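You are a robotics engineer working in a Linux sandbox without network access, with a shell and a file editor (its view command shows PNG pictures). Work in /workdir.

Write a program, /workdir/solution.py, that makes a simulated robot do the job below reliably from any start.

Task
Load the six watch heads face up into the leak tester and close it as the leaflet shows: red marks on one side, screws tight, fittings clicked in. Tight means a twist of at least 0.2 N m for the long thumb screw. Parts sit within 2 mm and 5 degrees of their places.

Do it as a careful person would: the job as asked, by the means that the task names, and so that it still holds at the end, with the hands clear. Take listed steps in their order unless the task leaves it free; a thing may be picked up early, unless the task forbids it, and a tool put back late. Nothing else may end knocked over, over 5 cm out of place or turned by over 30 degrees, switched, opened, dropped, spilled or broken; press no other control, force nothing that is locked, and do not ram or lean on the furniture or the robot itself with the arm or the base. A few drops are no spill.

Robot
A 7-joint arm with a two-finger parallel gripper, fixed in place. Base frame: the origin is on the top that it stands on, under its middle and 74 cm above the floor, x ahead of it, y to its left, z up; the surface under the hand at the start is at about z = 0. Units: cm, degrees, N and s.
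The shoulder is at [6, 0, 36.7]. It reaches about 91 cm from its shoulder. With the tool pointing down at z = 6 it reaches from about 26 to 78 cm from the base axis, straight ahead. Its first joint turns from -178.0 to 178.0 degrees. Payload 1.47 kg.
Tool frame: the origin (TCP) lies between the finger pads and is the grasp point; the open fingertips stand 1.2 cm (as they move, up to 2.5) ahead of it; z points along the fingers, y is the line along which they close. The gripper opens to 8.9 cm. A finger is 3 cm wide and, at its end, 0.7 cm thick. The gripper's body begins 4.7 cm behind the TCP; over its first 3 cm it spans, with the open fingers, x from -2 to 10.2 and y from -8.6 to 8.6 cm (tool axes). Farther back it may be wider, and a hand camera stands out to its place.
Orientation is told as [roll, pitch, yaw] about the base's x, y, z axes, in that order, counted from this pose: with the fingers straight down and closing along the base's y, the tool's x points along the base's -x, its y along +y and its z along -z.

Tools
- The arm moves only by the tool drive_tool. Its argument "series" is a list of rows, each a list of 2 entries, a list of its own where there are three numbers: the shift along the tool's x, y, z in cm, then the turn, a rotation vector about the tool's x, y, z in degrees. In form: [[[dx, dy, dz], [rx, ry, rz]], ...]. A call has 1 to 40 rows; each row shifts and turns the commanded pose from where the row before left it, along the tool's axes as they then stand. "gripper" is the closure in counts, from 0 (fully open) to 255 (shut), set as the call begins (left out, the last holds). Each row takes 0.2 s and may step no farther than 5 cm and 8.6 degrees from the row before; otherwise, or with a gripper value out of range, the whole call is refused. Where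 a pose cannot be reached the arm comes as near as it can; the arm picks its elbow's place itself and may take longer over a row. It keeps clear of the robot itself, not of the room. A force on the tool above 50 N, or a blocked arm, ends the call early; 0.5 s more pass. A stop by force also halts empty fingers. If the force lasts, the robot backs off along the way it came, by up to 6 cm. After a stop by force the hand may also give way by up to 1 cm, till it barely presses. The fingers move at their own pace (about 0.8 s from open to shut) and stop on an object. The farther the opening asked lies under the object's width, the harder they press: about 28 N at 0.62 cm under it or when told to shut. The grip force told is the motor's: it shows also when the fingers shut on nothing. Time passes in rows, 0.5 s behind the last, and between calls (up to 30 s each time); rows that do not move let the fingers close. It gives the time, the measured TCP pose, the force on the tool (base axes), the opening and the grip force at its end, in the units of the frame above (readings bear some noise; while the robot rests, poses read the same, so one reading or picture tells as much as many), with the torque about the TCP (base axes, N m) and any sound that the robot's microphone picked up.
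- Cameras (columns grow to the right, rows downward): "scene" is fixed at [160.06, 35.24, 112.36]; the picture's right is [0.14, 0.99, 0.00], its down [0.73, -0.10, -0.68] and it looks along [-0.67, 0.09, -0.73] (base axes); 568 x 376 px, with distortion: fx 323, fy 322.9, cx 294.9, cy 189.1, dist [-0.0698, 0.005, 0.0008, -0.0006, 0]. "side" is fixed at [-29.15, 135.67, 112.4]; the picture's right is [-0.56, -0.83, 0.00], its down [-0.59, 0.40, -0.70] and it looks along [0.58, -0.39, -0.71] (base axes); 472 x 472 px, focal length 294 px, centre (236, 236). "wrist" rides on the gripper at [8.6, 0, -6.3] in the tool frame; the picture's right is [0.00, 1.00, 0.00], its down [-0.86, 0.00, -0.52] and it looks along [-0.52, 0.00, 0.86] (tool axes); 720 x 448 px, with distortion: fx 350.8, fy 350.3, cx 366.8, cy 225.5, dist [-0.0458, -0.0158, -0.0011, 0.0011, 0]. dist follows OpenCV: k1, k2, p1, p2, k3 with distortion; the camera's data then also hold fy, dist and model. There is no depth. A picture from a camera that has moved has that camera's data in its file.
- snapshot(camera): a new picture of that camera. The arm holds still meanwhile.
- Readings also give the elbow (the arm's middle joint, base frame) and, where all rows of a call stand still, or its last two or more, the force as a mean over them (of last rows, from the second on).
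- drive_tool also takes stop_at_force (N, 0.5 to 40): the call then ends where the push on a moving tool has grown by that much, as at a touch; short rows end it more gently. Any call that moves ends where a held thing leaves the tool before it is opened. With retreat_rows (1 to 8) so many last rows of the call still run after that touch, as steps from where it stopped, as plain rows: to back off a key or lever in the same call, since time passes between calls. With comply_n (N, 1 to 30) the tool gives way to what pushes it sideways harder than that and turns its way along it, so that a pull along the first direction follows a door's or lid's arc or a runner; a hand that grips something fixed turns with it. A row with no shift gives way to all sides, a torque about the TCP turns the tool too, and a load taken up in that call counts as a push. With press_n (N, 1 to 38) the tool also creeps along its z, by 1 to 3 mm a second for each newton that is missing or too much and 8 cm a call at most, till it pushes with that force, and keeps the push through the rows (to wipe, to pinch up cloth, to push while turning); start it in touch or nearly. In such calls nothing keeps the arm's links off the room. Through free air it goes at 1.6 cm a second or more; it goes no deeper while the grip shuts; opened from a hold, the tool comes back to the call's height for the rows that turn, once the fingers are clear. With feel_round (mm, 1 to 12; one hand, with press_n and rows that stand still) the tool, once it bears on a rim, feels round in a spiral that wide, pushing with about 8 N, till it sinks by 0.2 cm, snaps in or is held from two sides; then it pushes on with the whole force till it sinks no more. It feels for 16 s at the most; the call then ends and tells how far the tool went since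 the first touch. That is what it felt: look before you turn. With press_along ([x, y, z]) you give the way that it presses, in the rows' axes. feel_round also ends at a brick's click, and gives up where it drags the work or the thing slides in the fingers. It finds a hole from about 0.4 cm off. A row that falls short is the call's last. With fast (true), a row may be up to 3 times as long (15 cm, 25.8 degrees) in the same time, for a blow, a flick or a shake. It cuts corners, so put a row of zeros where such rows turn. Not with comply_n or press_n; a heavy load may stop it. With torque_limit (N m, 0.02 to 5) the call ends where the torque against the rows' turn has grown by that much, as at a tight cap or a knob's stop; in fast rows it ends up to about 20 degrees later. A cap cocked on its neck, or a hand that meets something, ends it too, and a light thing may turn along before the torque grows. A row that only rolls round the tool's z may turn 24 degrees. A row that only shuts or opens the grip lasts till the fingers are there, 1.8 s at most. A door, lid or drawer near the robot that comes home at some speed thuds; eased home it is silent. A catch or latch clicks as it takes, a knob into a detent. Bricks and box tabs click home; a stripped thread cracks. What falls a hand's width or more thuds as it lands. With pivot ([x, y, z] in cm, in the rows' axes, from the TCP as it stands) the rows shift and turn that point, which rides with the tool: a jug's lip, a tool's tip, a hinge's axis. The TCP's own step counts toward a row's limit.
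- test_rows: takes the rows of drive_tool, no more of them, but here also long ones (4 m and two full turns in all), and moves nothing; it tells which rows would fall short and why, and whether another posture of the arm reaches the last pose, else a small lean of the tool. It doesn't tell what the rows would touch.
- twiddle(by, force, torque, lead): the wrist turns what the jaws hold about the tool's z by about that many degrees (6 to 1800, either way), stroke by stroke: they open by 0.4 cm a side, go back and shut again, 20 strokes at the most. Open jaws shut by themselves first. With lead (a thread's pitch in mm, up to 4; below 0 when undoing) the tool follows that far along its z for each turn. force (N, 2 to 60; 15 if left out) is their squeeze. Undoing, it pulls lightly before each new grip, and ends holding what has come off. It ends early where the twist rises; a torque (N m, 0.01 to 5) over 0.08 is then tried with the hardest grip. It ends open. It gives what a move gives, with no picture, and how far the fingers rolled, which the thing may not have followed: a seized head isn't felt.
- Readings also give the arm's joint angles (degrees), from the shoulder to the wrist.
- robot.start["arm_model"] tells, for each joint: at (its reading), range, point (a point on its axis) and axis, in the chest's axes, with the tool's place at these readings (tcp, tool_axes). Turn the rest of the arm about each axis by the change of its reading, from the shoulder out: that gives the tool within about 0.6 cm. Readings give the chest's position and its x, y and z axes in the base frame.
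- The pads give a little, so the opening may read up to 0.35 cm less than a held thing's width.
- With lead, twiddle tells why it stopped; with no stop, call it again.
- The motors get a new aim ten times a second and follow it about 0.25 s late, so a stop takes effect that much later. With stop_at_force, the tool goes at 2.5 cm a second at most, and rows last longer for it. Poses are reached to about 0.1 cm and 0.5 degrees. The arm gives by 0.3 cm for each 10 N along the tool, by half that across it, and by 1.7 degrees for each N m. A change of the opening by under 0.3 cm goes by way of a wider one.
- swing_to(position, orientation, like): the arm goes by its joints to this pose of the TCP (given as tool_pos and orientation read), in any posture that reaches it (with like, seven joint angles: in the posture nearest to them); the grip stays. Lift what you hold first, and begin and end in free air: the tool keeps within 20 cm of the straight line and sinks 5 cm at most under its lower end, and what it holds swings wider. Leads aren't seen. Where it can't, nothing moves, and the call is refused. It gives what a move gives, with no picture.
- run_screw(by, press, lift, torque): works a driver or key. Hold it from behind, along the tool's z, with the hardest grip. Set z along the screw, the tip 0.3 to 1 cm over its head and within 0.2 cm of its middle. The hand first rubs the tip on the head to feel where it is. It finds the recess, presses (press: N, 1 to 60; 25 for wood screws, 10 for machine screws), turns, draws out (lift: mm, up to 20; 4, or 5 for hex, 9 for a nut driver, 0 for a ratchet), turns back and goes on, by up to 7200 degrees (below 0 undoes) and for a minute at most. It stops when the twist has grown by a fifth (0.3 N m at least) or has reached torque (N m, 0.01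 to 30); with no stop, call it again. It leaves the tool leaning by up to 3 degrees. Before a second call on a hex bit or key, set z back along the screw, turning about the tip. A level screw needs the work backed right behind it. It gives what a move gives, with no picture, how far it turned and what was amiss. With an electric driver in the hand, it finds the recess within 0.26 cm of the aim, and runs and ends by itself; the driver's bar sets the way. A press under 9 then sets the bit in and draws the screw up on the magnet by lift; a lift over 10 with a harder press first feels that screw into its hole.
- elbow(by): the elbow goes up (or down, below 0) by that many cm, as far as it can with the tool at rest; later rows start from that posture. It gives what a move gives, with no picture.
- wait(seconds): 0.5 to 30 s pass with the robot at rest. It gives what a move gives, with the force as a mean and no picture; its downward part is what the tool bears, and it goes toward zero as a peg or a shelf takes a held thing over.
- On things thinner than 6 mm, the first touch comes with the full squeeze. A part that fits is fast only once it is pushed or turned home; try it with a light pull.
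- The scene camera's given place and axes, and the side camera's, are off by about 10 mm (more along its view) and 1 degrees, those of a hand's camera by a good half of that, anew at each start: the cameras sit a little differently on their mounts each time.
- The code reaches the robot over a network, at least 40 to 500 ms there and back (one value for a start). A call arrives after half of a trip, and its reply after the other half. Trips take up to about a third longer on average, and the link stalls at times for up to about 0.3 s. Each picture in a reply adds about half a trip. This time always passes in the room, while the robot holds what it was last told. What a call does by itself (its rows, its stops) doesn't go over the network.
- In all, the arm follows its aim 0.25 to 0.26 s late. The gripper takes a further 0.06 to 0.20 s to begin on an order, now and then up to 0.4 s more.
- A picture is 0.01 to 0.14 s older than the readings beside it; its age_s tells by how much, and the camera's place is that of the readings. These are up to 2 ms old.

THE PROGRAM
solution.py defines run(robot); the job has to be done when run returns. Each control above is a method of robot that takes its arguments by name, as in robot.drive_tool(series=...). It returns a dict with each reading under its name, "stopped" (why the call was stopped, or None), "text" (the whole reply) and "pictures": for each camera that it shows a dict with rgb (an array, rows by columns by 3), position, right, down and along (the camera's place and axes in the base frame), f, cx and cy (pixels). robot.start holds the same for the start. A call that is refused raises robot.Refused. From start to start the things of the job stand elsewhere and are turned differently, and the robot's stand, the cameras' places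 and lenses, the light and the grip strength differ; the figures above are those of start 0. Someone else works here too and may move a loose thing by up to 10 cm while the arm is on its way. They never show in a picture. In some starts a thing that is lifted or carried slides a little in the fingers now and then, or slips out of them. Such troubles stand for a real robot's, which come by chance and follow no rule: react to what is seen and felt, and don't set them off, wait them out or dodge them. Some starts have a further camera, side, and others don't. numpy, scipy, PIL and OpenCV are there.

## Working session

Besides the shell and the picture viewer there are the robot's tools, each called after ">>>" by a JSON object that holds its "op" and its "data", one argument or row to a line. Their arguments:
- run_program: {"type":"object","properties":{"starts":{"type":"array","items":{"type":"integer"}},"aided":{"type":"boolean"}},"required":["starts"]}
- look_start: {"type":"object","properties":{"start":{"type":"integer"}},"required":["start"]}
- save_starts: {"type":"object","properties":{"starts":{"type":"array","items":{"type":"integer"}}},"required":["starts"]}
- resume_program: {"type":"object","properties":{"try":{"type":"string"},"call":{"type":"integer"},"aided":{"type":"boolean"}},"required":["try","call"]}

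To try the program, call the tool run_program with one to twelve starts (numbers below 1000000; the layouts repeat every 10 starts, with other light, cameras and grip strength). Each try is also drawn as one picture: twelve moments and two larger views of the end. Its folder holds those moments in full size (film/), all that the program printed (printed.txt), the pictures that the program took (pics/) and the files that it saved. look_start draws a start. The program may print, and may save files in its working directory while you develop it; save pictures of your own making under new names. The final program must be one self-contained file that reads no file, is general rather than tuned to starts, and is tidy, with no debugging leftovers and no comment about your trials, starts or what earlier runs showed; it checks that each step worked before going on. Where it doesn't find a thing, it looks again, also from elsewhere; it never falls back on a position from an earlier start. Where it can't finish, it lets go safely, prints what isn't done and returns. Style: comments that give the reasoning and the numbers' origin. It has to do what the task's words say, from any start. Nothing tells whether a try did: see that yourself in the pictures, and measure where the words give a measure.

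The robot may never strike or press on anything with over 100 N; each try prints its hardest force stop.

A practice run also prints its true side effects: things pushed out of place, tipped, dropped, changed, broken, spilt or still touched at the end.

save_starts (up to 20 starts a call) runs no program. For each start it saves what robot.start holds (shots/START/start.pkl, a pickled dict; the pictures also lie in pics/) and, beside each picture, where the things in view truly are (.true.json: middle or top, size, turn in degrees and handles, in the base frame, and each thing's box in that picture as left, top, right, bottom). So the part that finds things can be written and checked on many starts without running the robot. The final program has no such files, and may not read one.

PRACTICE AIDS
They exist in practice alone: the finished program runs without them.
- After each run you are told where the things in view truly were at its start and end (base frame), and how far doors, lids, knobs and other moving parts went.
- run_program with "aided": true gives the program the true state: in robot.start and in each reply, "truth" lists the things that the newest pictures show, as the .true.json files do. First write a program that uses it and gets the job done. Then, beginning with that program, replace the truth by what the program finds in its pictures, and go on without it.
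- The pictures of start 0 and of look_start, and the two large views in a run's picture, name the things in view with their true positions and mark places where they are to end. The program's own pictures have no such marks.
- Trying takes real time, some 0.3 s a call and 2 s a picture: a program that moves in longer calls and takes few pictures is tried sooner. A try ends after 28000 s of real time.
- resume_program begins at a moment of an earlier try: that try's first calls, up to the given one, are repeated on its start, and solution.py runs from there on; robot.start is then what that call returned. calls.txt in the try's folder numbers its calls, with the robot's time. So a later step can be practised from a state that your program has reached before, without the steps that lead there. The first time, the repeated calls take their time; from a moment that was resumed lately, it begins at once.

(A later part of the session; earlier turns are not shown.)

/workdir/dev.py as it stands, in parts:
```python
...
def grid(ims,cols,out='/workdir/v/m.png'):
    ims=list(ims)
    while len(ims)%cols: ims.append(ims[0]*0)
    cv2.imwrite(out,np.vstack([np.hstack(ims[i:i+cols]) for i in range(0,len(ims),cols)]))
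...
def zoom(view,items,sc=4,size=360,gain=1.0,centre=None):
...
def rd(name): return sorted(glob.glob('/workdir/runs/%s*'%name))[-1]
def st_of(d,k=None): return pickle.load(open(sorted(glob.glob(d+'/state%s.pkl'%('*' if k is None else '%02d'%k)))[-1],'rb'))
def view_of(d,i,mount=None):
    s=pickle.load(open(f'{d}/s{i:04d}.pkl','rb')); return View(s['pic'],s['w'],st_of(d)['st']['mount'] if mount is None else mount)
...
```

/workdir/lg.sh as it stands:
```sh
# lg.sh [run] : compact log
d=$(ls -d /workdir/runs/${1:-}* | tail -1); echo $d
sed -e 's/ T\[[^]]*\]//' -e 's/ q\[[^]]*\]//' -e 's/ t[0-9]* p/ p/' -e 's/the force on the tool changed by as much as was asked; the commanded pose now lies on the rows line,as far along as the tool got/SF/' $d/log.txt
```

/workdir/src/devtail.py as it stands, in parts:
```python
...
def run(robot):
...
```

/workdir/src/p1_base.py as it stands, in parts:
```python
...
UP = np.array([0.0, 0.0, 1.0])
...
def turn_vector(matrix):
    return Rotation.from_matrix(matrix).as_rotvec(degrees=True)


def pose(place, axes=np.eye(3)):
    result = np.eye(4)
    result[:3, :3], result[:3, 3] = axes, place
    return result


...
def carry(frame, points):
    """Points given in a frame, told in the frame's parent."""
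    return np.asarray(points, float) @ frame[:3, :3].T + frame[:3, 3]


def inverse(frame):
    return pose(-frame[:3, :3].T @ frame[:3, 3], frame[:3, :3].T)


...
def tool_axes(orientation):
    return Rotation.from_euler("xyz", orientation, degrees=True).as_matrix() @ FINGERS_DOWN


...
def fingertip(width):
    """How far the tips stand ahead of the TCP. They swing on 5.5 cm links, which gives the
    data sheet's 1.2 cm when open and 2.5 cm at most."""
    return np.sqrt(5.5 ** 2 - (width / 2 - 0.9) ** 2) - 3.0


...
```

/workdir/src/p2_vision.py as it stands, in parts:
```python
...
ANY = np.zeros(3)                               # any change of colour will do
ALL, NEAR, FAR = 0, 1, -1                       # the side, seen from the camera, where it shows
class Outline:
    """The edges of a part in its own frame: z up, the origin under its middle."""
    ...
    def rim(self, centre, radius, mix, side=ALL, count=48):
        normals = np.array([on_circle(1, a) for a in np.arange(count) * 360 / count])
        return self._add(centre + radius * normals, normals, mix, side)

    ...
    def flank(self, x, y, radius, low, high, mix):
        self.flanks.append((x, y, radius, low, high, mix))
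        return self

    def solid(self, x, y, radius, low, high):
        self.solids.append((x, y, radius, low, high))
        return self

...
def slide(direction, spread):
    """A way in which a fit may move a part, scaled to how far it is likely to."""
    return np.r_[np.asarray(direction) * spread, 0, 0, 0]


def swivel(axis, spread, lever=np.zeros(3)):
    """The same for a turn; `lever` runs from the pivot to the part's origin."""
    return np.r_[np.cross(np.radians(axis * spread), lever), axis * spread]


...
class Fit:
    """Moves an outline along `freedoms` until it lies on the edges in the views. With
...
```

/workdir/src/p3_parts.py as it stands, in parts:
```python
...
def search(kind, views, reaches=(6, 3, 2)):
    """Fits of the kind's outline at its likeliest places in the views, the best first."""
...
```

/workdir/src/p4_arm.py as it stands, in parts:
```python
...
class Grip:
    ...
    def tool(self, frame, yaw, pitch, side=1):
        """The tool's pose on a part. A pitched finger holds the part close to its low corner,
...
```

```bash
cd /workdir; sh lg.sh 023_start41 | grep -B12 -A22 'SLIP' | cut -c1-230; echo; sh lg.sh 023_start43 | grep -B6 -A12 'SLIP' | cut -c1-230
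```

```text
# spot tester base <[ 34.01 -35.98   0.  ] y-0.1 l0.0 m0.93 n213> [-0. -0.  0.]
# spot watch head <[ 36.63 -37.52   3.42] y-0.2 l0.5 m0.94 n143> [ 0.09 -0.04  0.12]
# plan watch head 36.45
165 drive {n12} p[66.5,-51.51,10.28] o[-0.2,30.0,140.3] F[0.5,-0.5,0.0] w8.87 
166 snap
# spot watch head <[ 66.62 -51.81   1.05] y-0.0 l0.0 m1.00 n140> [ 0.04 -0.    0.  ]
167 drive {n1,g123} p[66.49,-51.5,10.24] o[-0.2,30.0,140.3] F[0.2,-0.2,0.1] w4.58 
168 drive {n1} p[66.62,-51.6,6.89] o[-0.2,30.0,140.3] F[0.0,0.1,0.3] w4.58 
169 drive {n7,sf6} p[66.53,-51.42,4.31] o[-0.2,30.0,140.3] F[0.0,-0.1,0.2] w4.58 
170 drive {n1,g255} p[66.51,-51.42,4.29] o[-0.2,29.9,140.3] F[0.6,0.4,1.0] w3.84 
171 drive {n2} p[66.49,-51.45,5.85] o[-0.2,30.0,140.3] F[0.3,-0.5,-0.9] w3.82 
172 drive {n14} p[47.74,-43.35,10.71] o[0.4,29.5,177.0] F[-2.2,-2.2,-1.0] w0.0 stopped in row 9: the held thing left the tool; the commanded pose is now the measured one
# SLIP watch head [array([ 49.48, -43.72,   0.  ]), array([ 63.07, -50.41,   0.  ])]
# LOST watch head
173 drive {n1,g123} p[48.29,-43.0,10.83] o[0.3,29.8,177.4] F[-0.1,-0.2,-0.2] w4.62 
174 drive {n3} p[48.29,-43.0,10.83] o[0.3,29.8,177.4] F[-0.4,-0.2,0.7] w4.62 
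175 drive {n3} p[48.29,-42.97,13.36] o[0.3,29.8,177.4] F[-0.8,-1.1,0.0] w4.62 
176 drive {n3} p[48.3,-42.99,13.36] o[0.3,29.8,177.4] F[0.5,-0.4,-0.4] w4.62 
177 drive {n3,g0} p[48.33,-43.06,17.34] o[0.2,29.7,177.4] F[0.1,0.5,0.0] w8.86 
178 drive {n3} p[48.32,-43.07,17.32] o[0.2,29.7,177.4] F[-0.7,-0.4,0.5] w8.86 
179 drive {n6} p[51.1,-43.64,18.69] o[0.0,15.2,170.4] F[-0.6,-0.5,0.2] w8.86 
180 drive {n3} p[51.11,-43.64,18.68] o[0.0,15.3,170.4] F[0.1,-0.2,-0.4] w8.86 
181 elbow {by: 20} p[51.11,-43.64,18.68] o[0.0,15.3,170.4] F[-1.0,0.3,-0.1] w8.86 OOR: row 1
182 snap
#T sealed watch head [55.0, -49.5, 1.1] yaw 75.0 tilt 180 z [0.6, 1.7]
183 drive {n12} p[50.16,-44.55,18.74] o[-0.4,14.9,100.2] F[-0.8,-0.3,-0.5] w8.86 
184 drive {n3} p[50.15,-44.55,18.73] o[-0.4,14.9,100.2] F[0.1,-0.2,-0.5] w8.86 
185 snap
# hunt watch head [ 49.48 -43.72   0.  ]
186 drive {n13} p[61.46,-49.76,18.76] o[-0.2,25.4,173.9] F[-0.2,-0.5,1.1] w8.86 
187 drive {n3} p[61.46,-49.77,18.76] o[-0.2,25.4,173.9] F[0.6,-0.7,0.5] w8.86 
188 elbow {by: 20} p[61.45,-49.79,18.78] o[-0.2,25.4,173.9] F[-0.6,0.5,-0.3] w8.86 OOR: row 1
189 snap
190 drive {n12} p[63.04,-47.93,18.66] o[-0.4,24.9,103.9] F[-0.7,-0.1,0.0] w8.86 
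191 drive {n3} p[63.04,-47.93,18.67] o[-0.4,24.9,103.9] F[-0.1,-0.4,0.2] w8.86 

162 drive {n1,g123} p[19.85,-1.77,10.03] o[0.2,-19.9,180.0] F[-0.8,-1.1,1.1] w4.58 
163 drive {n1} p[19.96,-2.07,6.7] o[0.2,-20.0,179.9] F[0.3,0.2,0.1] w4.58 
164 drive {n7,sf6} p[19.83,-1.82,4.3] o[0.2,-19.8,180.0] F[0.1,-0.5,0.7] w4.58 
165 drive {n1,g255} p[19.8,-1.82,4.29] o[0.2,-19.8,180.0] F[0.1,-1.0,-0.1] w3.8 
166 drive {n2} p[19.74,-1.79,5.74] o[0.2,-19.8,179.9] F[0.1,-0.5,-0.3] w3.8 
167 drive {n21} p[19.65,-1.55,15.11] o[0.3,-19.1,180.0] F[-0.4,-0.3,0.3] w0.02 stopped in row 5: the held thing left the tool; the commanded pose is now the measured one
# SLIP watch head [array([20.15, -1.76,  0.  ])]
# LOST watch head
168 drive {n1,g123} p[19.68,-1.55,15.1] o[0.4,-19.0,180.0] F[0.5,-0.2,-0.2] w4.57 
169 drive {n3} p[19.69,-1.45,17.69] o[0.4,-19.0,180.0] F[0.1,0.2,0.3] w4.57 
170 drive {n3,g0} p[19.65,-1.45,21.33] o[0.4,-19.0,179.9] F[0.8,0.0,0.2] w8.88 
171 drive {n7} p[26.5,1.78,17.23] o[-0.1,-5.0,-152.1] F[0.1,0.1,0.2] w8.88 
172 snap
#T sealed watch head [19.9, -0.6, 1.5] yaw -26.0 tilt 0 z [1.0, 2.1]
173 drive {n12} p[25.88,-6.81,16.91] o[0.1,-5.0,138.0] F[0.5,-0.3,-0.2] w8.88 
174 snap
# hunt watch head [20.15 -1.76  0.  ] <[19.89 -0.61  1.04] y0.0 l0.7 m0.92 n286> <[19.89 -0.61  1.04] y0.0 l0.7 m0.92 n286> <[19.89 -0.61  1.04] y0.0 l0.6 m0.92 n286>
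175 drive {n13} p[25.0,2.54,12.46] o[0.2,-15.0,-147.7] F[1.1,-0.5,0.0] w8.88 
176 snap
```

```bash
cd /workdir; sh lg.sh 023_start46 | grep -B10 -A26 'SLIP' | cut -c1-230; cat sv.py; cat dev.py
```

```text
475 drive {n10} p[35.16,-9.53,10.74] o[0.0,0.1,120.1] F[-0.6,0.1,-0.1] w8.88 stops so far: 2
476 snap
#T black hand pump [47.0, -9.1, 11.4] yaw -159.0 tilt 0 z [7.4, 15.3]
# spot bleed valve <[34.95 -9.58  0.8 ] y-0.0 l0.0 m1.00 n57> [-0.05 -0.11  0.  ]
477 drive {n1,g169} p[35.14,-9.52,10.72] o[0.0,0.0,120.1] F[0.3,0.1,-0.4] w3.03 stops so far: 2
478 drive {n1} p[35.09,-9.66,7.25] o[0.0,0.0,120.1] F[0.7,-0.1,-0.1] w3.03 stops so far: 2
479 drive {n7,sf6} p[34.83,-9.64,4.66] o[0.1,0.0,120.1] F[0.3,-0.1,-0.5] w3.03 stops so far: 2
480 drive {n1,g255} p[34.88,-9.59,4.65] o[0.0,0.0,120.1] F[0.6,0.5,0.3] w1.75 stops so far: 2
481 drive {n3} p[34.77,-9.56,6.78] o[0.0,0.0,120.1] F[0.4,0.7,0.2] w1.75 stops so far: 2
482 drive {n16} p[50.68,-9.48,21.91] o[-0.2,-0.3,168.3] F[0.2,0.5,0.0] w0.02 heard: thud | stops so far: 2 | stopped in row 12: the held thing left the tool; the commanded pose is now the measured one
# SLIP bleed valve [array([49.92, -9.65,  0.  ]), array([39.9 , -9.95,  0.  ]), array([34.96, -9.6 ,  0.  ])]
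# LOST bleed valve
483 drive {n1,g169} p[50.63,-9.63,21.9] o[-0.2,-0.3,168.0] F[0.2,0.1,0.4] w3.0 stops so far: 2
484 drive {n3} p[50.5,-9.55,24.25] o[-0.2,-0.3,168.0] F[0.3,0.4,0.1] w3.0 stops so far: 2
485 drive {n3,g0} p[50.59,-9.63,28.32] o[-0.1,-0.3,168.1] F[-0.2,-0.5,0.7] w8.87 stops so far: 2
486 drive {n8} p[50.91,-9.34,18.69] o[0.0,15.2,-158.0] F[0.1,1.3,-0.2] w8.87 stops so far: 2
487 snap
#T red bleed valve [40.9, -15.4, 0.9] yaw 14.0 tilt 67 z [-0.5, 2.3]
488 drive {n12} p[50.57,-10.59,18.56] o[-0.2,15.2,132.3] F[-0.3,0.0,0.6] w8.87 stops so far: 2
489 elbow {by: 20} p[50.56,-10.59,18.55] o[-0.3,15.2,132.3] F[0.0,0.2,-0.3] w8.87 OOR: row 1 | stops so far: 2
490 snap
# hunt bleed valve [49.92 -9.65  0.  ]
491 drive {n12} p[40.87,-9.71,18.66] o[0.1,15.4,-161.8] F[1.2,-0.2,-0.9] w8.87 stops so far: 2
492 elbow {by: 20} p[40.87,-9.72,18.65] o[0.1,15.4,-161.8] F[0.1,-0.4,0.5] w8.87 OOR: row 1 | stops so far: 2
493 snap
494 drive {n12} p[40.54,-10.9,18.55] o[0.1,15.2,128.4] F[-0.6,0.2,0.4] w8.87 stops so far: 2
495 snap
# hunt bleed valve [39.9  -9.95  0.  ]
496 drive {n12} p[35.92,-9.26,18.56] o[0.0,15.1,-163.7] F[-0.3,-0.5,-0.2] w8.87 stops so far: 2
497 elbow {by: 20} p[35.93,-9.26,18.56] o[0.0,15.1,-163.7] F[0.0,0.0,-0.1] w8.87 OOR: row 1 | stops so far: 2
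498 snap
499 drive {n12} p[35.57,-10.59,18.45] o[-0.3,15.2,126.0] F[0.1,1.1,0.2] w8.87 stops so far: 2
500 elbow {by: 20} p[35.55,-10.59,18.44] o[-0.3,15.2,126.0] F[-0.6,-1.2,0.0] w8.87 OOR: row 1 | stops so far: 2
501 snap
# hunt bleed valve [34.96 -9.6   0.  ] <[ 40.69 -15.31  -0.03] y0.6 l12.5 m0.50 n101> <[ 40.65 -15.46   0.74] y0.4 l10.1 m0.37 n99>
502 drive {n12} p[40.08,-15.39,12.88] o[0.0,15.3,-169.1] F[0.1,0.4,0.3] w8.87 stops so far: 2
503 elbow {by: 20} p[40.07,-15.38,12.88] o[0.0,15.3,-169.1] F[-0.7,-0.6,0.5] w8.87 OOR: row 1 | stops so far: 2
import sys,pickle,cv2,numpy as np,glob
# sv.py run cols scale crop(l,t,r,b or -) numbers...
d=sorted(glob.glob('/workdir/runs/%s*'%sys.argv[1]))[-1]; cols=int(sys.argv[2]); sc=float(sys.argv[3]); crop=sys.argv[4]
ims=[]
for n in sys.argv[5:]:
    im=pickle.load(open(f'{d}/s{int(n):04d}.pkl','rb'))['pic']['rgb'][:,:,::-1]
    if crop!='-':
        l,t,r,b=map(int,crop.split(',')); im=im[t:b,l:r]
    im=cv2.resize(im,None,fx=sc,fy=sc,interpolation=cv2.INTER_CUBIC if sc>1 else cv2.INTER_AREA).copy()
    cv2.putText(im,n,(4,16),0,.55,(0,255,255),2); ims.append(im)
while len(ims)%cols: ims.append(ims[0]*0)
cv2.imwrite('/workdir/v/m.png',np.vstack([np.hstack(ims[i:i+cols]) for i in range(0,len(ims),cols)]))
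import pickle,glob,time
exec(''.join(open(f).read() for f in sorted(glob.glob('/workdir/src/p[0-9]*.py'))))
def note(*a): pass
np.set_printoptions(suppress=True,precision=3,linewidth=160)
def loadviews(d,mount=None):
    mount=np.eye(4) if mount is None else mount
    S=[pickle.load(open(f,'rb')) for f in sorted(glob.glob(d+'/s[0-9]*.pkl'))]
    return [View(s['pic'],s['w'],mount) for s in S]
def show(f): return f'{f.frame[:3,3]} yaw {yaw_of(f.frame):.2f} lean {lean_of(f.frame):.2f} match {f.match:.2f} n {f.count}'
def overlay(view,items,sc=2,crop=None,blockers=()):
    im=cv2.resize(view.rgb[:,:,::-1].astype(np.uint8),None,fx=sc,fy=sc,interpolation=cv2.INTER_CUBIC)
    allq=[]
    for o,fr in items:
        rows=o.seen_from(carry(inverse(fr),view.camera[:3,3])); q=view.project(carry(fr,rows[:,:3])); allq.append(q[q[:,0]>-999])
        for p in ((q+.5)*sc-.5): cv2.circle(im,(int(round(p[0])),int(round(p[1]))),1,(255,0,255),-1)
        pts,seen,ac,n=view.edges(o,fr,2,blockers)
        for p in ((seen+.5)*sc-.5): cv2.circle(im,(int(round(p[0])),int(round(p[1]))),1,(0,255,0),-1)
    if crop:
        c=(np.vstack(allq).mean(0)*sc).astype(int); c=np.clip(c,crop//2,np.array(im.shape[1::-1])-crop//2)
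        im=im[c[1]-crop//2:c[1]+crop//2,c[0]-crop//2:c[0]+crop//2]
    return im
def grid(ims,cols,out='/workdir/v/m.png'):
    ims=list(ims)
    while len(ims)%cols: ims.append(ims[0]*0)
    cv2.imwrite(out,np.vstack([np.hstack(ims[i:i+cols]) for i in range(0,len(ims),cols)]))
def rundir(n): return glob.glob('/workdir/runs/%03d_*'%n)[0]
def state(n,k=None):
    return pickle.load(open(sorted(glob.glob(rundir(n)+'/state%s.pkl'%('*' if k is None else '%02d'%k)))[-1],'rb'))
def rv(n,i,mount=None):
    s=pickle.load(open(f'{rundir(n)}/s{i:04d}.pkl','rb')); return View(s['pic'],s['w'],state(n)['st']['mount'] if mount is None else mount)
def zoom(view,items,sc=4,size=360,gain=1.0,centre=None):
    v=View(view.lens,view.width,view.mount)
    c=view.project(np.array([items[0][1][:3,3]+UP*1 if centre is None else centre]))[0]
    M=np.array([[sc,0,size/2-sc*c[0]],[0,sc,size/2-sc*c[1]]])
    im=cv2.warpAffine((255*(view.rgb[:,:,::-1]/255)**(1/gain)).astype(np.uint8),M,(size,size),flags=cv2.INTER_CUBIC)
    for o,fr in items:
        rows=o.seen_from(carry(inverse(fr),view.camera[:3,3])); q=view.project(carry(fr,rows[:,:3]))
        for p in (q-c)*sc+size/2:
            if abs(p).max()<5000: cv2.circle(im,(int(round(p[0])),int(round(p[1]))),1,(255,0,255),-1)
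        pts,seen,ac,n=view.edges(o,fr,2,())
        for p in (seen-c)*sc+size/2: cv2.circle(im,(int(round(p[0])),int(round(p[1]))),1,(0,255,0),-1)
    return im
import re
def rd(name): return sorted(glob.glob('/workdir/runs/%s*'%name))[-1]
def st_of(d,k=None): return pickle.load(open(sorted(glob.glob(d+'/state%s.pkl'%('*' if k is None else '%02d'%k)))[-1],'rb'))
def view_of(d,i,mount=None):
    s=pickle.load(open(f'{d}/s{i:04d}.pkl','rb')); return View(s['pic'],s['w'],st_of(d)['st']['mount'] if mount is None else mount)
def helds(d):
    """(kind, view, frame before the fit, call) for each first in-hand look"""
    kinds={k.name:k for k in KINDS}; out=[]; first=False
    for l in open(d+'/log.txt'):
        l=l.strip()
        if re.fullmatch(r'\d+ snap',l): last=int(l.split()[0])
        m=re.match(r'# spot (.*) <',l)
        if m and m.group(1) in kinds: kind=kinds[m.group(1)]; first=True
        m=re.match(r'# held <\[([^]]*)\] y(\S+) .*> \[([^]]*)\]',l)
        if m and first:
            first=False; v=view_of(d,last); p=np.array(m.group(1).split(),float); dd=np.array(m.group(3).split(),float)
            ac=v.tool[:3,1]; p=p-dd@np.array([np.cross(ac,UP),ac,UP])
            out.append((kind,v,upright(p,float(m.group(2))),last))
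    return out
```

```bash
cd /workdir; python3 sv.py 023_start41 2 1 - 182 185; cp v/m.png v/a.png; sh lg.sh 023_start46 | grep -E '#T red|^50[0-9] snap|^51[0-9] snap'; python3 sv.py 023_start46 2 1 - 487 504; python3 - <<'E'
import cv2,numpy as np
cv2.imwrite('/workdir/v/m.png',np.vstack([cv2.imread('/workdir/v/a.png'),cv2.imread('/workdir/v/m.png')]))
E
```

```text
#T red bleed valve [40.9, -15.4, 0.9] yaw 14.0 tilt 67 z [-0.5, 2.3]
501 snap
504 snap
510 snap
514 snap
#T red bleed valve [41.0, -15.5, 0.8] yaw -15.0 tilt 71 z [-0.7, 2.3]
```

View /workdir/v/m.png

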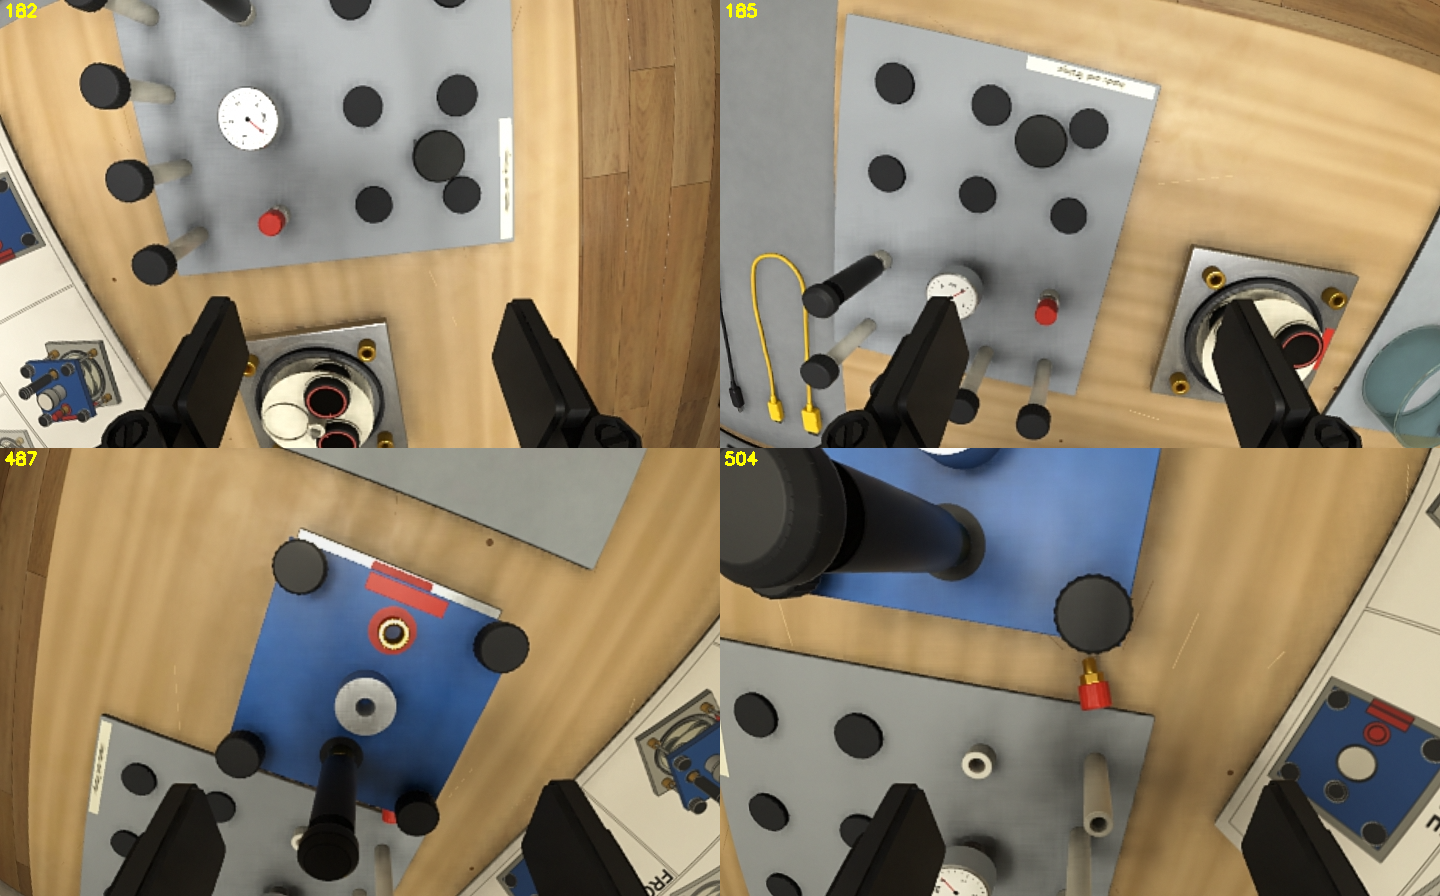

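```bash
cd /workdir; for s in 40 41 42 43 44 45 46 47 48 49; do echo "== $s"; sh lg.sh 023_start$s | awk '/STEP 6/,/STEP 7/' | grep -E '# held|# sink' | sed -e 's/.*l\([0-9.]*\) m\([0-9.]*\) n[0-9]*> /\n  m\2 /' -e 's/# sink \[.* \([-0-9.]*\) *\]/s\1/' -e 's/  */ /g' | tr '\n' ' ' | sed -e 's/ m/\n m/g'; echo; done 2>&1 | cut -c1-150
```

```text
== 40
 
 m0.99 [ 0.08 -0.01 0.05] [-0. -0.68 -0. ] s s-0.47  
 m0.99 [ 0.09 -0.01 0.04] [ 0. -0.75 -0. ] s1.56 s-0.37  
 m0.96 [0.06 0.01 0.04] [-0. -0.56 -0. ] s1.61 s-0.54  
 m0.96 [ 0.06 -0.02 0.03] [ 0. -0.48 0. ] s1.39 s-0.44 
== 41

== 42
 
 m0.97 [ 0.03 0.02 -0.03] [ 0. -0.27 -0. ] s1.52 s-0.36  
 m0.98 [ 0.02 0.04 -0.02] [-0. -0.19 0. ] s1.46 s-0.46  
 m1.00 [-0.01 0.03 -0.03] [-0. 0.05 -0. ] s1.46 s  
 m0.93 [ 0.02 0.04 -0.06] [ 0. -0.14 0. ] s1.38 s-0.38 
== 43
 
 m0.99 [0.09 0.03 0.03] [-0. -0.77 -0. ] s1.56 s-0.44  
 m1.00 [ 0.04 -0.01 -0.02] [ 0. -0.37 -0. ] s1.39 s-0.33  
 m0.96 [0.07 0.06 0.01] [ 0. -0.65 0. ] s1.54 s-0.44  
 m0.99 [ 0.07 0.04 -0.02] [ 0. -0.6 0. ] s1.42 s-0.56 
== 44
 
 m0.94 [0.1 0.02 0.06] [-0. -0.89 -0. ] s1.56 s  
 m0.99 [ 0.05 -0.01 0.06] [-0. -0.39 0. ] s1.61 s-0.54  
 m0.99 [ 0.06 -0.01 0.02] [ 0. -0.54 0. ] s1.65 s-0.49  
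 m0.97 [ 0.09 -0.02 0.06] [-0. -0.76 0. ] s1.46 s1.26 s1.25  
 m1.00 [ 0. 0. -0.] [-0. -0.02 0. ] s1.52 s-0.36 
== 45
 
 m0.94 [ 0.1 -0.02 0.01] [ 0. -0.88 -0. ] s1.57 s-0.46  
 m0.93 [ 0.1 -0. 0.05] [ 0. -0.89 0. ] s s-0.43  
 m0.90 [ 0.11 -0. 0.07] [ 0. -1.02 0. ] s1.56 s-0.44  
 m0.89 [ 0.13 -0.05 0.1 ] [-0. -1.18 0. ] s1.52 s-0.42 
== 46
 
 m0.99 [ 0.04 -0.05 0.02] [-0. -0.34 -0. ] s1.78 s-0.46  
 m0.94 [ 0.03 -0.01 0.04] [-0. -0.26 0. ] s1.66 s-0.42  
 m0.93 [ 0.04 -0.04 -0.03] [-0. -0.34 -0. ] s s-0.34  
 m0.95 [ 0.13 -0. 0.04] [ 0. -1.07 0. ] s1.65 s-0.47 
== 47
 
 m0.93 [0.08 0.03 0.03] [-0. -0.69 -0. ] s1.51 s-0.43  
 m0.95 [0.02 0. 0.01] [-0. -0.21 0. ] s s-0.33  
 m0.93 [0.08 0.02 0.13] [-0. -0.74 -0. ] s s-0.45  
 m0.95 [ 0.04 -0. 0.09] [ 0. -0.38 0. ] s1.41 s-0.49 
== 48
 
 m0.96 [ 0.02 -0.01 -0.03] [ 0. -0.2 -0. ] s1.58 s-0.36  
 m1.00 [0.06 0.04 0.05] [ 0. -0.49 0. ] s1.58 s-0.41  
 m0.94 [0.03 0.03 0.02] [ 0. -0.26 0. ] s1.52 s-0.39  
 m1.00 [0.05 0.04 0.02] [-0. -0.46 -0. ] s1.45 s-0.45 
== 49
 
 m0.99 [0.08 0.01 0.04] [ 0. -0.74 0. ] s1.51 s  
 m1.00 [ 0.07 -0.06 0.01] [ 0. -0.67 -0. ] s1.43 s-0.53  
 m0.96 [ 0.07 -0.05 0.04] [ 0. -0.61 -0. ] s1.33 s-0.46  
 m0.97 [ 0.09 -0.03 0.04] [ 0. -0.85 -0. ] s1.07 s-0.38 
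```

```bash
cd /workdir; for s in 40 42 43 45 47 48; do echo "== $s"; sh lg.sh 023_start$s | awk '/STEP 9/,0' | grep -E '# held|# sink|press' | sed -e 's/# held.*l\([0-9.]*\) m\([0-9.]*\) n[0-9]*> /@H m\2 /' -e 's/# sink \[.* \([-0-9.]*\) *\]/s\1/' -e 's/^[0-9]* drive {n10,\([^}]*\)}.*/P(\1)/' -e 's/  */ /g' | tr '\n' ' ' | sed -e 's/@/\n/g'; echo; done 2>&1 | cut -c1-200; sh lg.sh 023_start46 | sed -n '/^13[6-9] /,/^146 /p' | cut -c1-200; grep -E '^(13[6-9]|14[0-6]) ' runs/023_start46/log.txt | grep -o 'q\[[^]]*\]' | tr '\n' ' '
```

```text
== 40

H m1.00 [ 0.03 -0. -0.01] [ 0. -0. -0.] s0.99 s0.53 s0.53 P(press_n: 18,feel_round: 3) # pressed [ 0.03 0.02 -0.38] ['snap'] # plan pressure gauge 0.18 # spot pressure gauge <[28.23 -8.98 0.8 ] y-0.0 
H m0.89 [-0.03 0.01 0.03] [-0. -0. -0.] s s0.06 # pressed [0. 0.02 0.06] ['snap'] #T pressure gauge [51.0, -9.0, 9.5] yaw -149.0 tilt 0 z [7.9, 11.1] # spot pressure gauge <[51.06 -9.07 8. ] y30.2 l0.
== 42

H m1.00 [-0.05 0.01 0. ] [ 0. -0. -0.] s1.06 s0.76 s0.54 s0.54 P(press_n: 18,feel_round: 3) # pressed [ 0.09 -0.08 -0.07] ['snap'] # plan pressure gauge 0.27 # spot pressure gauge <[ 59.77 -36.3 0.8 ]
H m0.83 [-0.02 0.02 -0.04] [-0. 0. -0.] s1.14 s0.65 s0.63 P(press_n: 18,feel_round: 3) # pressed [-0.01 0. -0.03] ['snap'] #T pressure gauge [34.0, -36.1, 9.5] yaw 17.0 tilt 0 z [7.9, 11.1] # spot pre
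== 43

H m1.00 [-0.02 0.01 0.02] [-0. -0. -0.] s1.05 s0.65 s0.64 P(press_n: 18,feel_round: 3) # pressed [ 0.09 -0.04 -0.16] ['snap'] # plan pressure gauge 0.42 # spot pressure gauge <[27.52 -9.48 0.8 ] y-0.0
H m0.89 [-0.07 -0.02 0.07] [-0. -0. -0.] s1.18 s0.09 # pressed [0.04 0.01 0.09] ['snap'] #T pressure gauge [51.0, -9.0, 9.5] yaw -139.0 tilt 0 z [7.9, 11.1] # spot pressure gauge <[51.03 -8.93 7.98] y
== 45

H m1.00 [0. 0. 0.06] [-0. -0. 0.] s1.07 s0.86 s s P(press_n: 18,feel_round: 3) # pressed [-0.09 -0.06 -0.04] ['snap'] # plan pressure gauge 0.19 # spot pressure gauge <[36.84 -2.06 0.8 ] y-0.0 l0.0 m1
H m0.96 [ 0.06 -0.01 0.01] [0. 0. 0.] s1.28 s0.12 P(press_n: 18) # pressed [-0. 0.01 0.01] ['snap'] #T pressure gauge [36.0, -26.0, 9.5] yaw 24.0 tilt 0 z [7.9, 11.1] # spot pressure gauge <[ 36.08 -2
== 47

H m1.00 [ 0.05 0.02 -0.02] [-0. 0. 0.] s1.13 s0.57 s0.57 P(press_n: 18,feel_round: 3) # pressed [-0.11 0.03 -0.12] ['snap'] # plan pressure gauge 0.25 # spot pressure gauge <[25.08 26.59 0.8 ] y-0.0 l
H m0.95 [0.05 0.02 0.02] [-0. -0. 0.] s1.24 s0.75 s0.66 s0.04 # pressed [-0.05 0.01 0.04] ['snap'] #T pressure gauge [43.9, 7.0, 9.5] yaw 60.0 tilt 0 z [7.9, 11.1] # spot pressure gauge <[43.89 7.01 8
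== 48

H m1.00 [-0.05 0.02 0.04] [-0. -0. -0.] s1.04 s0.59 s0.59 P(press_n: 18,feel_round: 3) # pressed [ 0.1 -0.01 -0.06] ['snap'] # plan pressure gauge 0.34 # spot pressure gauge <[27.78 -8.73 0.8 ] y-0.0 
H m0.88 [-0. 0.03 0.01] [-0. 0. 0.] s1.22 s # pressed [-0.03 -0. 0. ] ['snap'] #T pressure gauge [51.0, -9.0, 9.5] yaw -155.0 tilt 0 z [7.9, 11.1] # spot pressure gauge <[50.96 -9.02 7.94] y20.5 l0.0 
136 drive {n3,g0} p[50.89,-9.15,13.07] o[0.0,24.8,-179.6] F[0.5,-0.1,-0.5] w8.88 
137 snap
#T round watch rack [51.0, -9.0, 4.2] yaw 180.0 tilt 0 z [3.0, 5.4]
# spot tester base <[50.94 -9.    0.  ] y-179.7 l0.0 m0.97 n275> [-0.02 -0.    0.  ]
# spot watch rack <[50.99 -9.04  3.04] y60.1 l0.0 m0.92 n204> [ 0.03 -0.03  0.04]
# spot watch rack <[50.98 -9.04  3.  ] y60.1 l0.0 m0.90 n204> [ 0.01 -0.03  0.  ]
# plan watch head 8.76
138 drive {n11} p[27.48,4.99,9.93] o[0.1,-0.1,-169.8] F[0.6,-0.2,0.0] w8.88 
139 elbow {by: 20} p[27.5,4.98,9.92] o[0.1,-0.1,-169.8] F[-0.3,0.0,-0.2] w8.88 OOR: row 1
140 snap
# spot watch head <[27.46  5.21  1.05] y-0.0 l0.0 m1.00 n143> [0.06 0.02 0.  ]
141 drive {n1,g123} p[27.5,4.98,9.92] o[0.1,-0.1,-169.8] F[0.6,0.6,0.3] w4.61 
142 drive {n1} p[27.49,4.94,9.34] o[0.1,-0.1,-169.8] F[0.1,-0.6,0.1] w4.61 stops so far: 1 | stopped in row 1: the arm was blocked (arm near the robots body); the commanded pose is now the measured on
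143 drive {n14,sf6} p[27.54,5.05,8.47] o[0.1,-0.1,-169.8] F[-0.4,0.1,-0.2] w4.61 stops so far: 2 | stopped in row 4: the arm was blocked (arm near the robots body); the commanded pose is now the measu
# LOST watch head
144 drive {n1,g123} p[27.53,5.05,8.46] o[0.1,-0.1,-169.8] F[-0.7,0.0,-0.9] w4.61 stops so far: 2
145 drive {n3} p[27.59,5.07,11.0] o[0.1,-0.1,-169.8] F[0.1,-0.9,-0.4] w4.61 stops so far: 2
146 drive {n3,g0} p[27.42,5.21,14.94] o[0.1,0.0,-169.8] F[0.0,-0.7,0.3] w8.85 stops so far: 2
q[-38,17,21,150,-14,-9,-5] q[-10,-12,34,178,28,14,-14] q[-10,-11,34,178,28,14,-14] q[-10,-11,34,178,28,14,-14] q[-12,-9,34,178,26,11,-14] q[-15,-5,36,177,22,7,-11] q[-15,-5,36,177,22,7,-11] q[-9,-16,33,178,28,18,-15] q[-6,-32,30,177,28,35,-14] 
```

```bash
cd /workdir; for s in 44 49; do sh lg.sh 023_start$s | tail -12 | grep -E 'snap|#T.*pump'; done; sh lg.sh 023_start46 | grep -E '^5[0-9][0-9] snap' | tr '\n' ' '; cat > t14.py <<'E'
from dev import *
ims=[]
def z(run,i,c,sc=4):
    d=rd(run); v=view_of(d,i); ims.append(zoom(v,[],sc=sc,size=400,gain=1.4,centre=np.array(c))); cv2.putText(ims[-1],f'{run[-2:]} {i}',(4,16),0,.55,(0,255,255),2)
z('023_start41',182,(55,-49.5,1.1)); z('023_start41',185,(55,-49.5,1.1))
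z('023_start46',504,(40.9,-15.4,.9),5)
import re
for i in (510,514,516,519):
    try: z('023_start46',i,(40.9,-15.4,.9),5)
    except Exception as e: print(i,e)
for r,c in (('023_start44',(11.6,-10,1.1)),('023_start49',(14.2,-13.4,1.4))):
    i=int(sorted(glob.glob(rd(r)+'/s[0-9]*.pkl'))[-1][-8:-4]); z(r,i,c,2)
grid(ims[:8],4)
E
python3 t14.py
```

```text
512 snap
#T black hand pump [11.6, -10.0, 1.1] yaw -128.0 tilt 88 z [-0.7, 2.9]
546 snap
#T black hand pump [14.2, -13.4, 1.4] yaw -93.0 tilt 94 z [-0.3, 3.2]
501 snap 504 snap 510 snap 514 snap 522 snap 529 snap 533 snap 536 snap 538 snap 541 snap 544 snap 551 snap 554 snap 556 snap 559 snap 561 snap 563 snap 565 snap 567 snap 570 snap 573 snap 575 snap 578 snap 585 snap 588 snap 590 snap 592 snap 595 snap 598 snap 516 [Errno 2] No such file or directory: '/workdir/runs/023_start46/s0516.pkl'
519 [Errno 2] No such file or directory: '/workdir/runs/023_start46/s0519.pkl'
```

View /workdir/v/m.png

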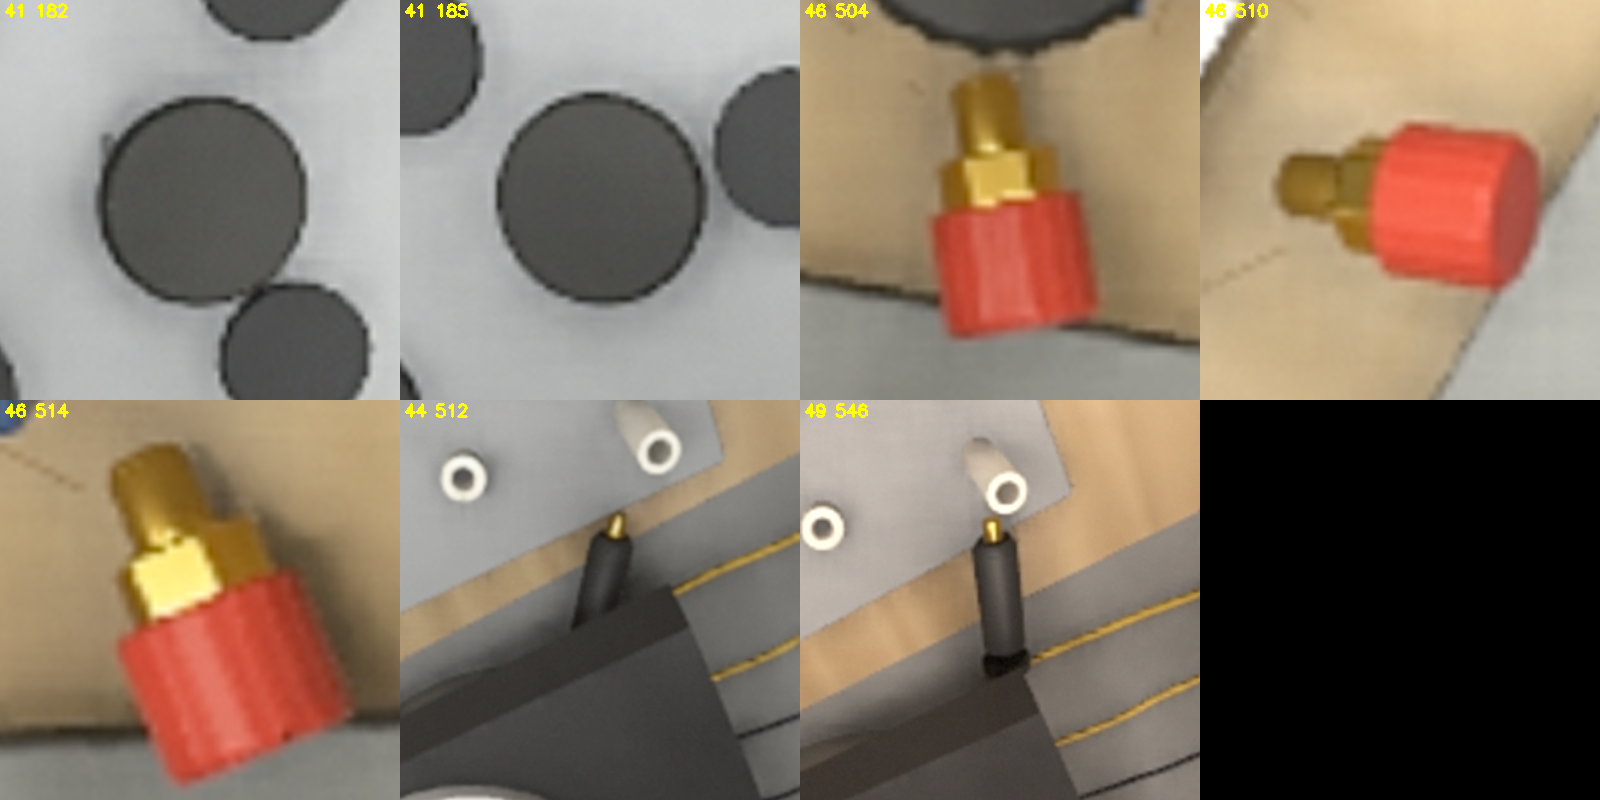

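```bash
cd /workdir; cat > t15.py <<'E'
from dev import *
data=[]
for d in sorted(glob.glob('/workdir/runs/023*')+glob.glob('/workdir/runs/019*')):
    L=open(d+'/log.txt').read()
    if 'STEP 8' not in L: continue
    L=L[L.index('STEP 8'):].split('\n'); mount=st_of(d)['st']['mount']
    sp=[l for l in L if l.startswith('# spot hand pump')][0]; p=np.array(re.search(r'<\[([^]]*)\]',sp).group(1).split(),float)
    g=[l for l in L if 'g255' in l][0]; tp=np.array(re.search(r' p\[([^]]*)\]',g).group(1).split(','),float); o=np.array(re.search(r' o\[([^]]*)\]',g).group(1).split(','),float)
    ih=inverse(pose(tp,tool_axes(o)))@pose(p); ih[1,3]=0
    k=[i for i,l in enumerate(L) if l.startswith('# held')][0]; n=int([l for l in L[:k] if l.endswith(' snap')][-1].split()[0])
    data.append((d[-2:],o[1],view_of(d,n),ih))
ims=[]
for r,rr,zr in ((1.02,.98,1.2),(1.0,.98,1.2),(1.0,1.0,1.2),(0.99,0.99,1.3)):
    bare=Outline().rim((0,0,zr),rr,ANY,NEAR).flank(0,0,r,zr,6.3,ANY).solid(0,0,1.18,7.1,7.6); out=[]
    for name,p,view,ih in data:
        frame=view.tool@ih; across=view.tool[:3,1]; lever=frame[:3,3]-carry(view.tool,(0,0,fingertip(view.width)-1))
        f=Fit(bare,frame,[view],[slide(UP,.3),slide(across,.05),swivel(across,2,lever)],(5,3,2))
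        out.append((turn_vector(view.tool[:3,:3].T@f.frame[:3,:3]@frame[:3,:3].T@view.tool[:3,:3])[1],f.frame[2,3]-frame[2,3]))
        if r==1.02: ims.append(zoom(view,[(bare,frame)],sc=2,size=400,gain=1.6,centre=frame[:3,3]+UP*3.5))
    out=np.array(out); print(r,rr,zr,'tilt',out[:,0].round(1),'dz',out[:,1].round(2))
print([(n,p) for n,p,_,_ in data]); grid(ims[:8],4)
E
python3 t15.py
```

```text
1.02 0.98 1.2 tilt [-1.3 -1.8 -2.2 -1.7 -2.1 -0.1 -2.4 -2.8 -1.6 -1.  -1.6 -1.8 -2.8] dz [-0.06 -0.12 -0.2  -0.18 -0.15 -0.12 -0.24 -0.22 -0.04 -0.04 -0.14 -0.1  -0.19]
1.0 0.98 1.2 tilt [-0.4 -0.8 -1.1 -0.4 -1.7  1.  -1.3 -1.8 -0.6 -1.3 -0.4 -0.8 -1.3] dz [ 0.12 -0.02 -0.07  0.05 -0.1   0.09 -0.13 -0.1   0.11 -0.08  0.05  0.01 -0.04]
1.0 1.0 1.2 tilt [-0.7 -1.1 -1.2 -0.5 -2.   0.7 -1.5 -2.  -0.9 -1.6 -0.7 -1.  -1.5] dz [ 0.12 -0.02 -0.05  0.08 -0.11  0.1  -0.12 -0.1   0.11 -0.09  0.04  0.02 -0.03]
0.99 0.99 1.3 tilt [ 0.  -0.2 -0.2  0.3 -1.2  1.4 -0.5 -1.3 -0.3 -1.   0.1 -0.  -0.5] dz [ 0.15 -0.03 -0.05  0.09 -0.11  0.11 -0.13 -0.12  0.09 -0.14  0.05  0.01 -0.04]
[('22', np.float64(4.8)), ('23', np.float64(-14.9)), ('24', np.float64(-14.9)), ('27', np.float64(-0.1)), ('40', np.float64(-14.9)), ('42', np.float64(4.8)), ('43', np.float64(-14.8)), ('44', np.float64(-14.9)), ('45', np.float64(0.0)), ('46', np.float64(-14.8)), ('47', np.float64(0.0)), ('48', np.float64(-14.9)), ('49', np.float64(-15.0))]
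```

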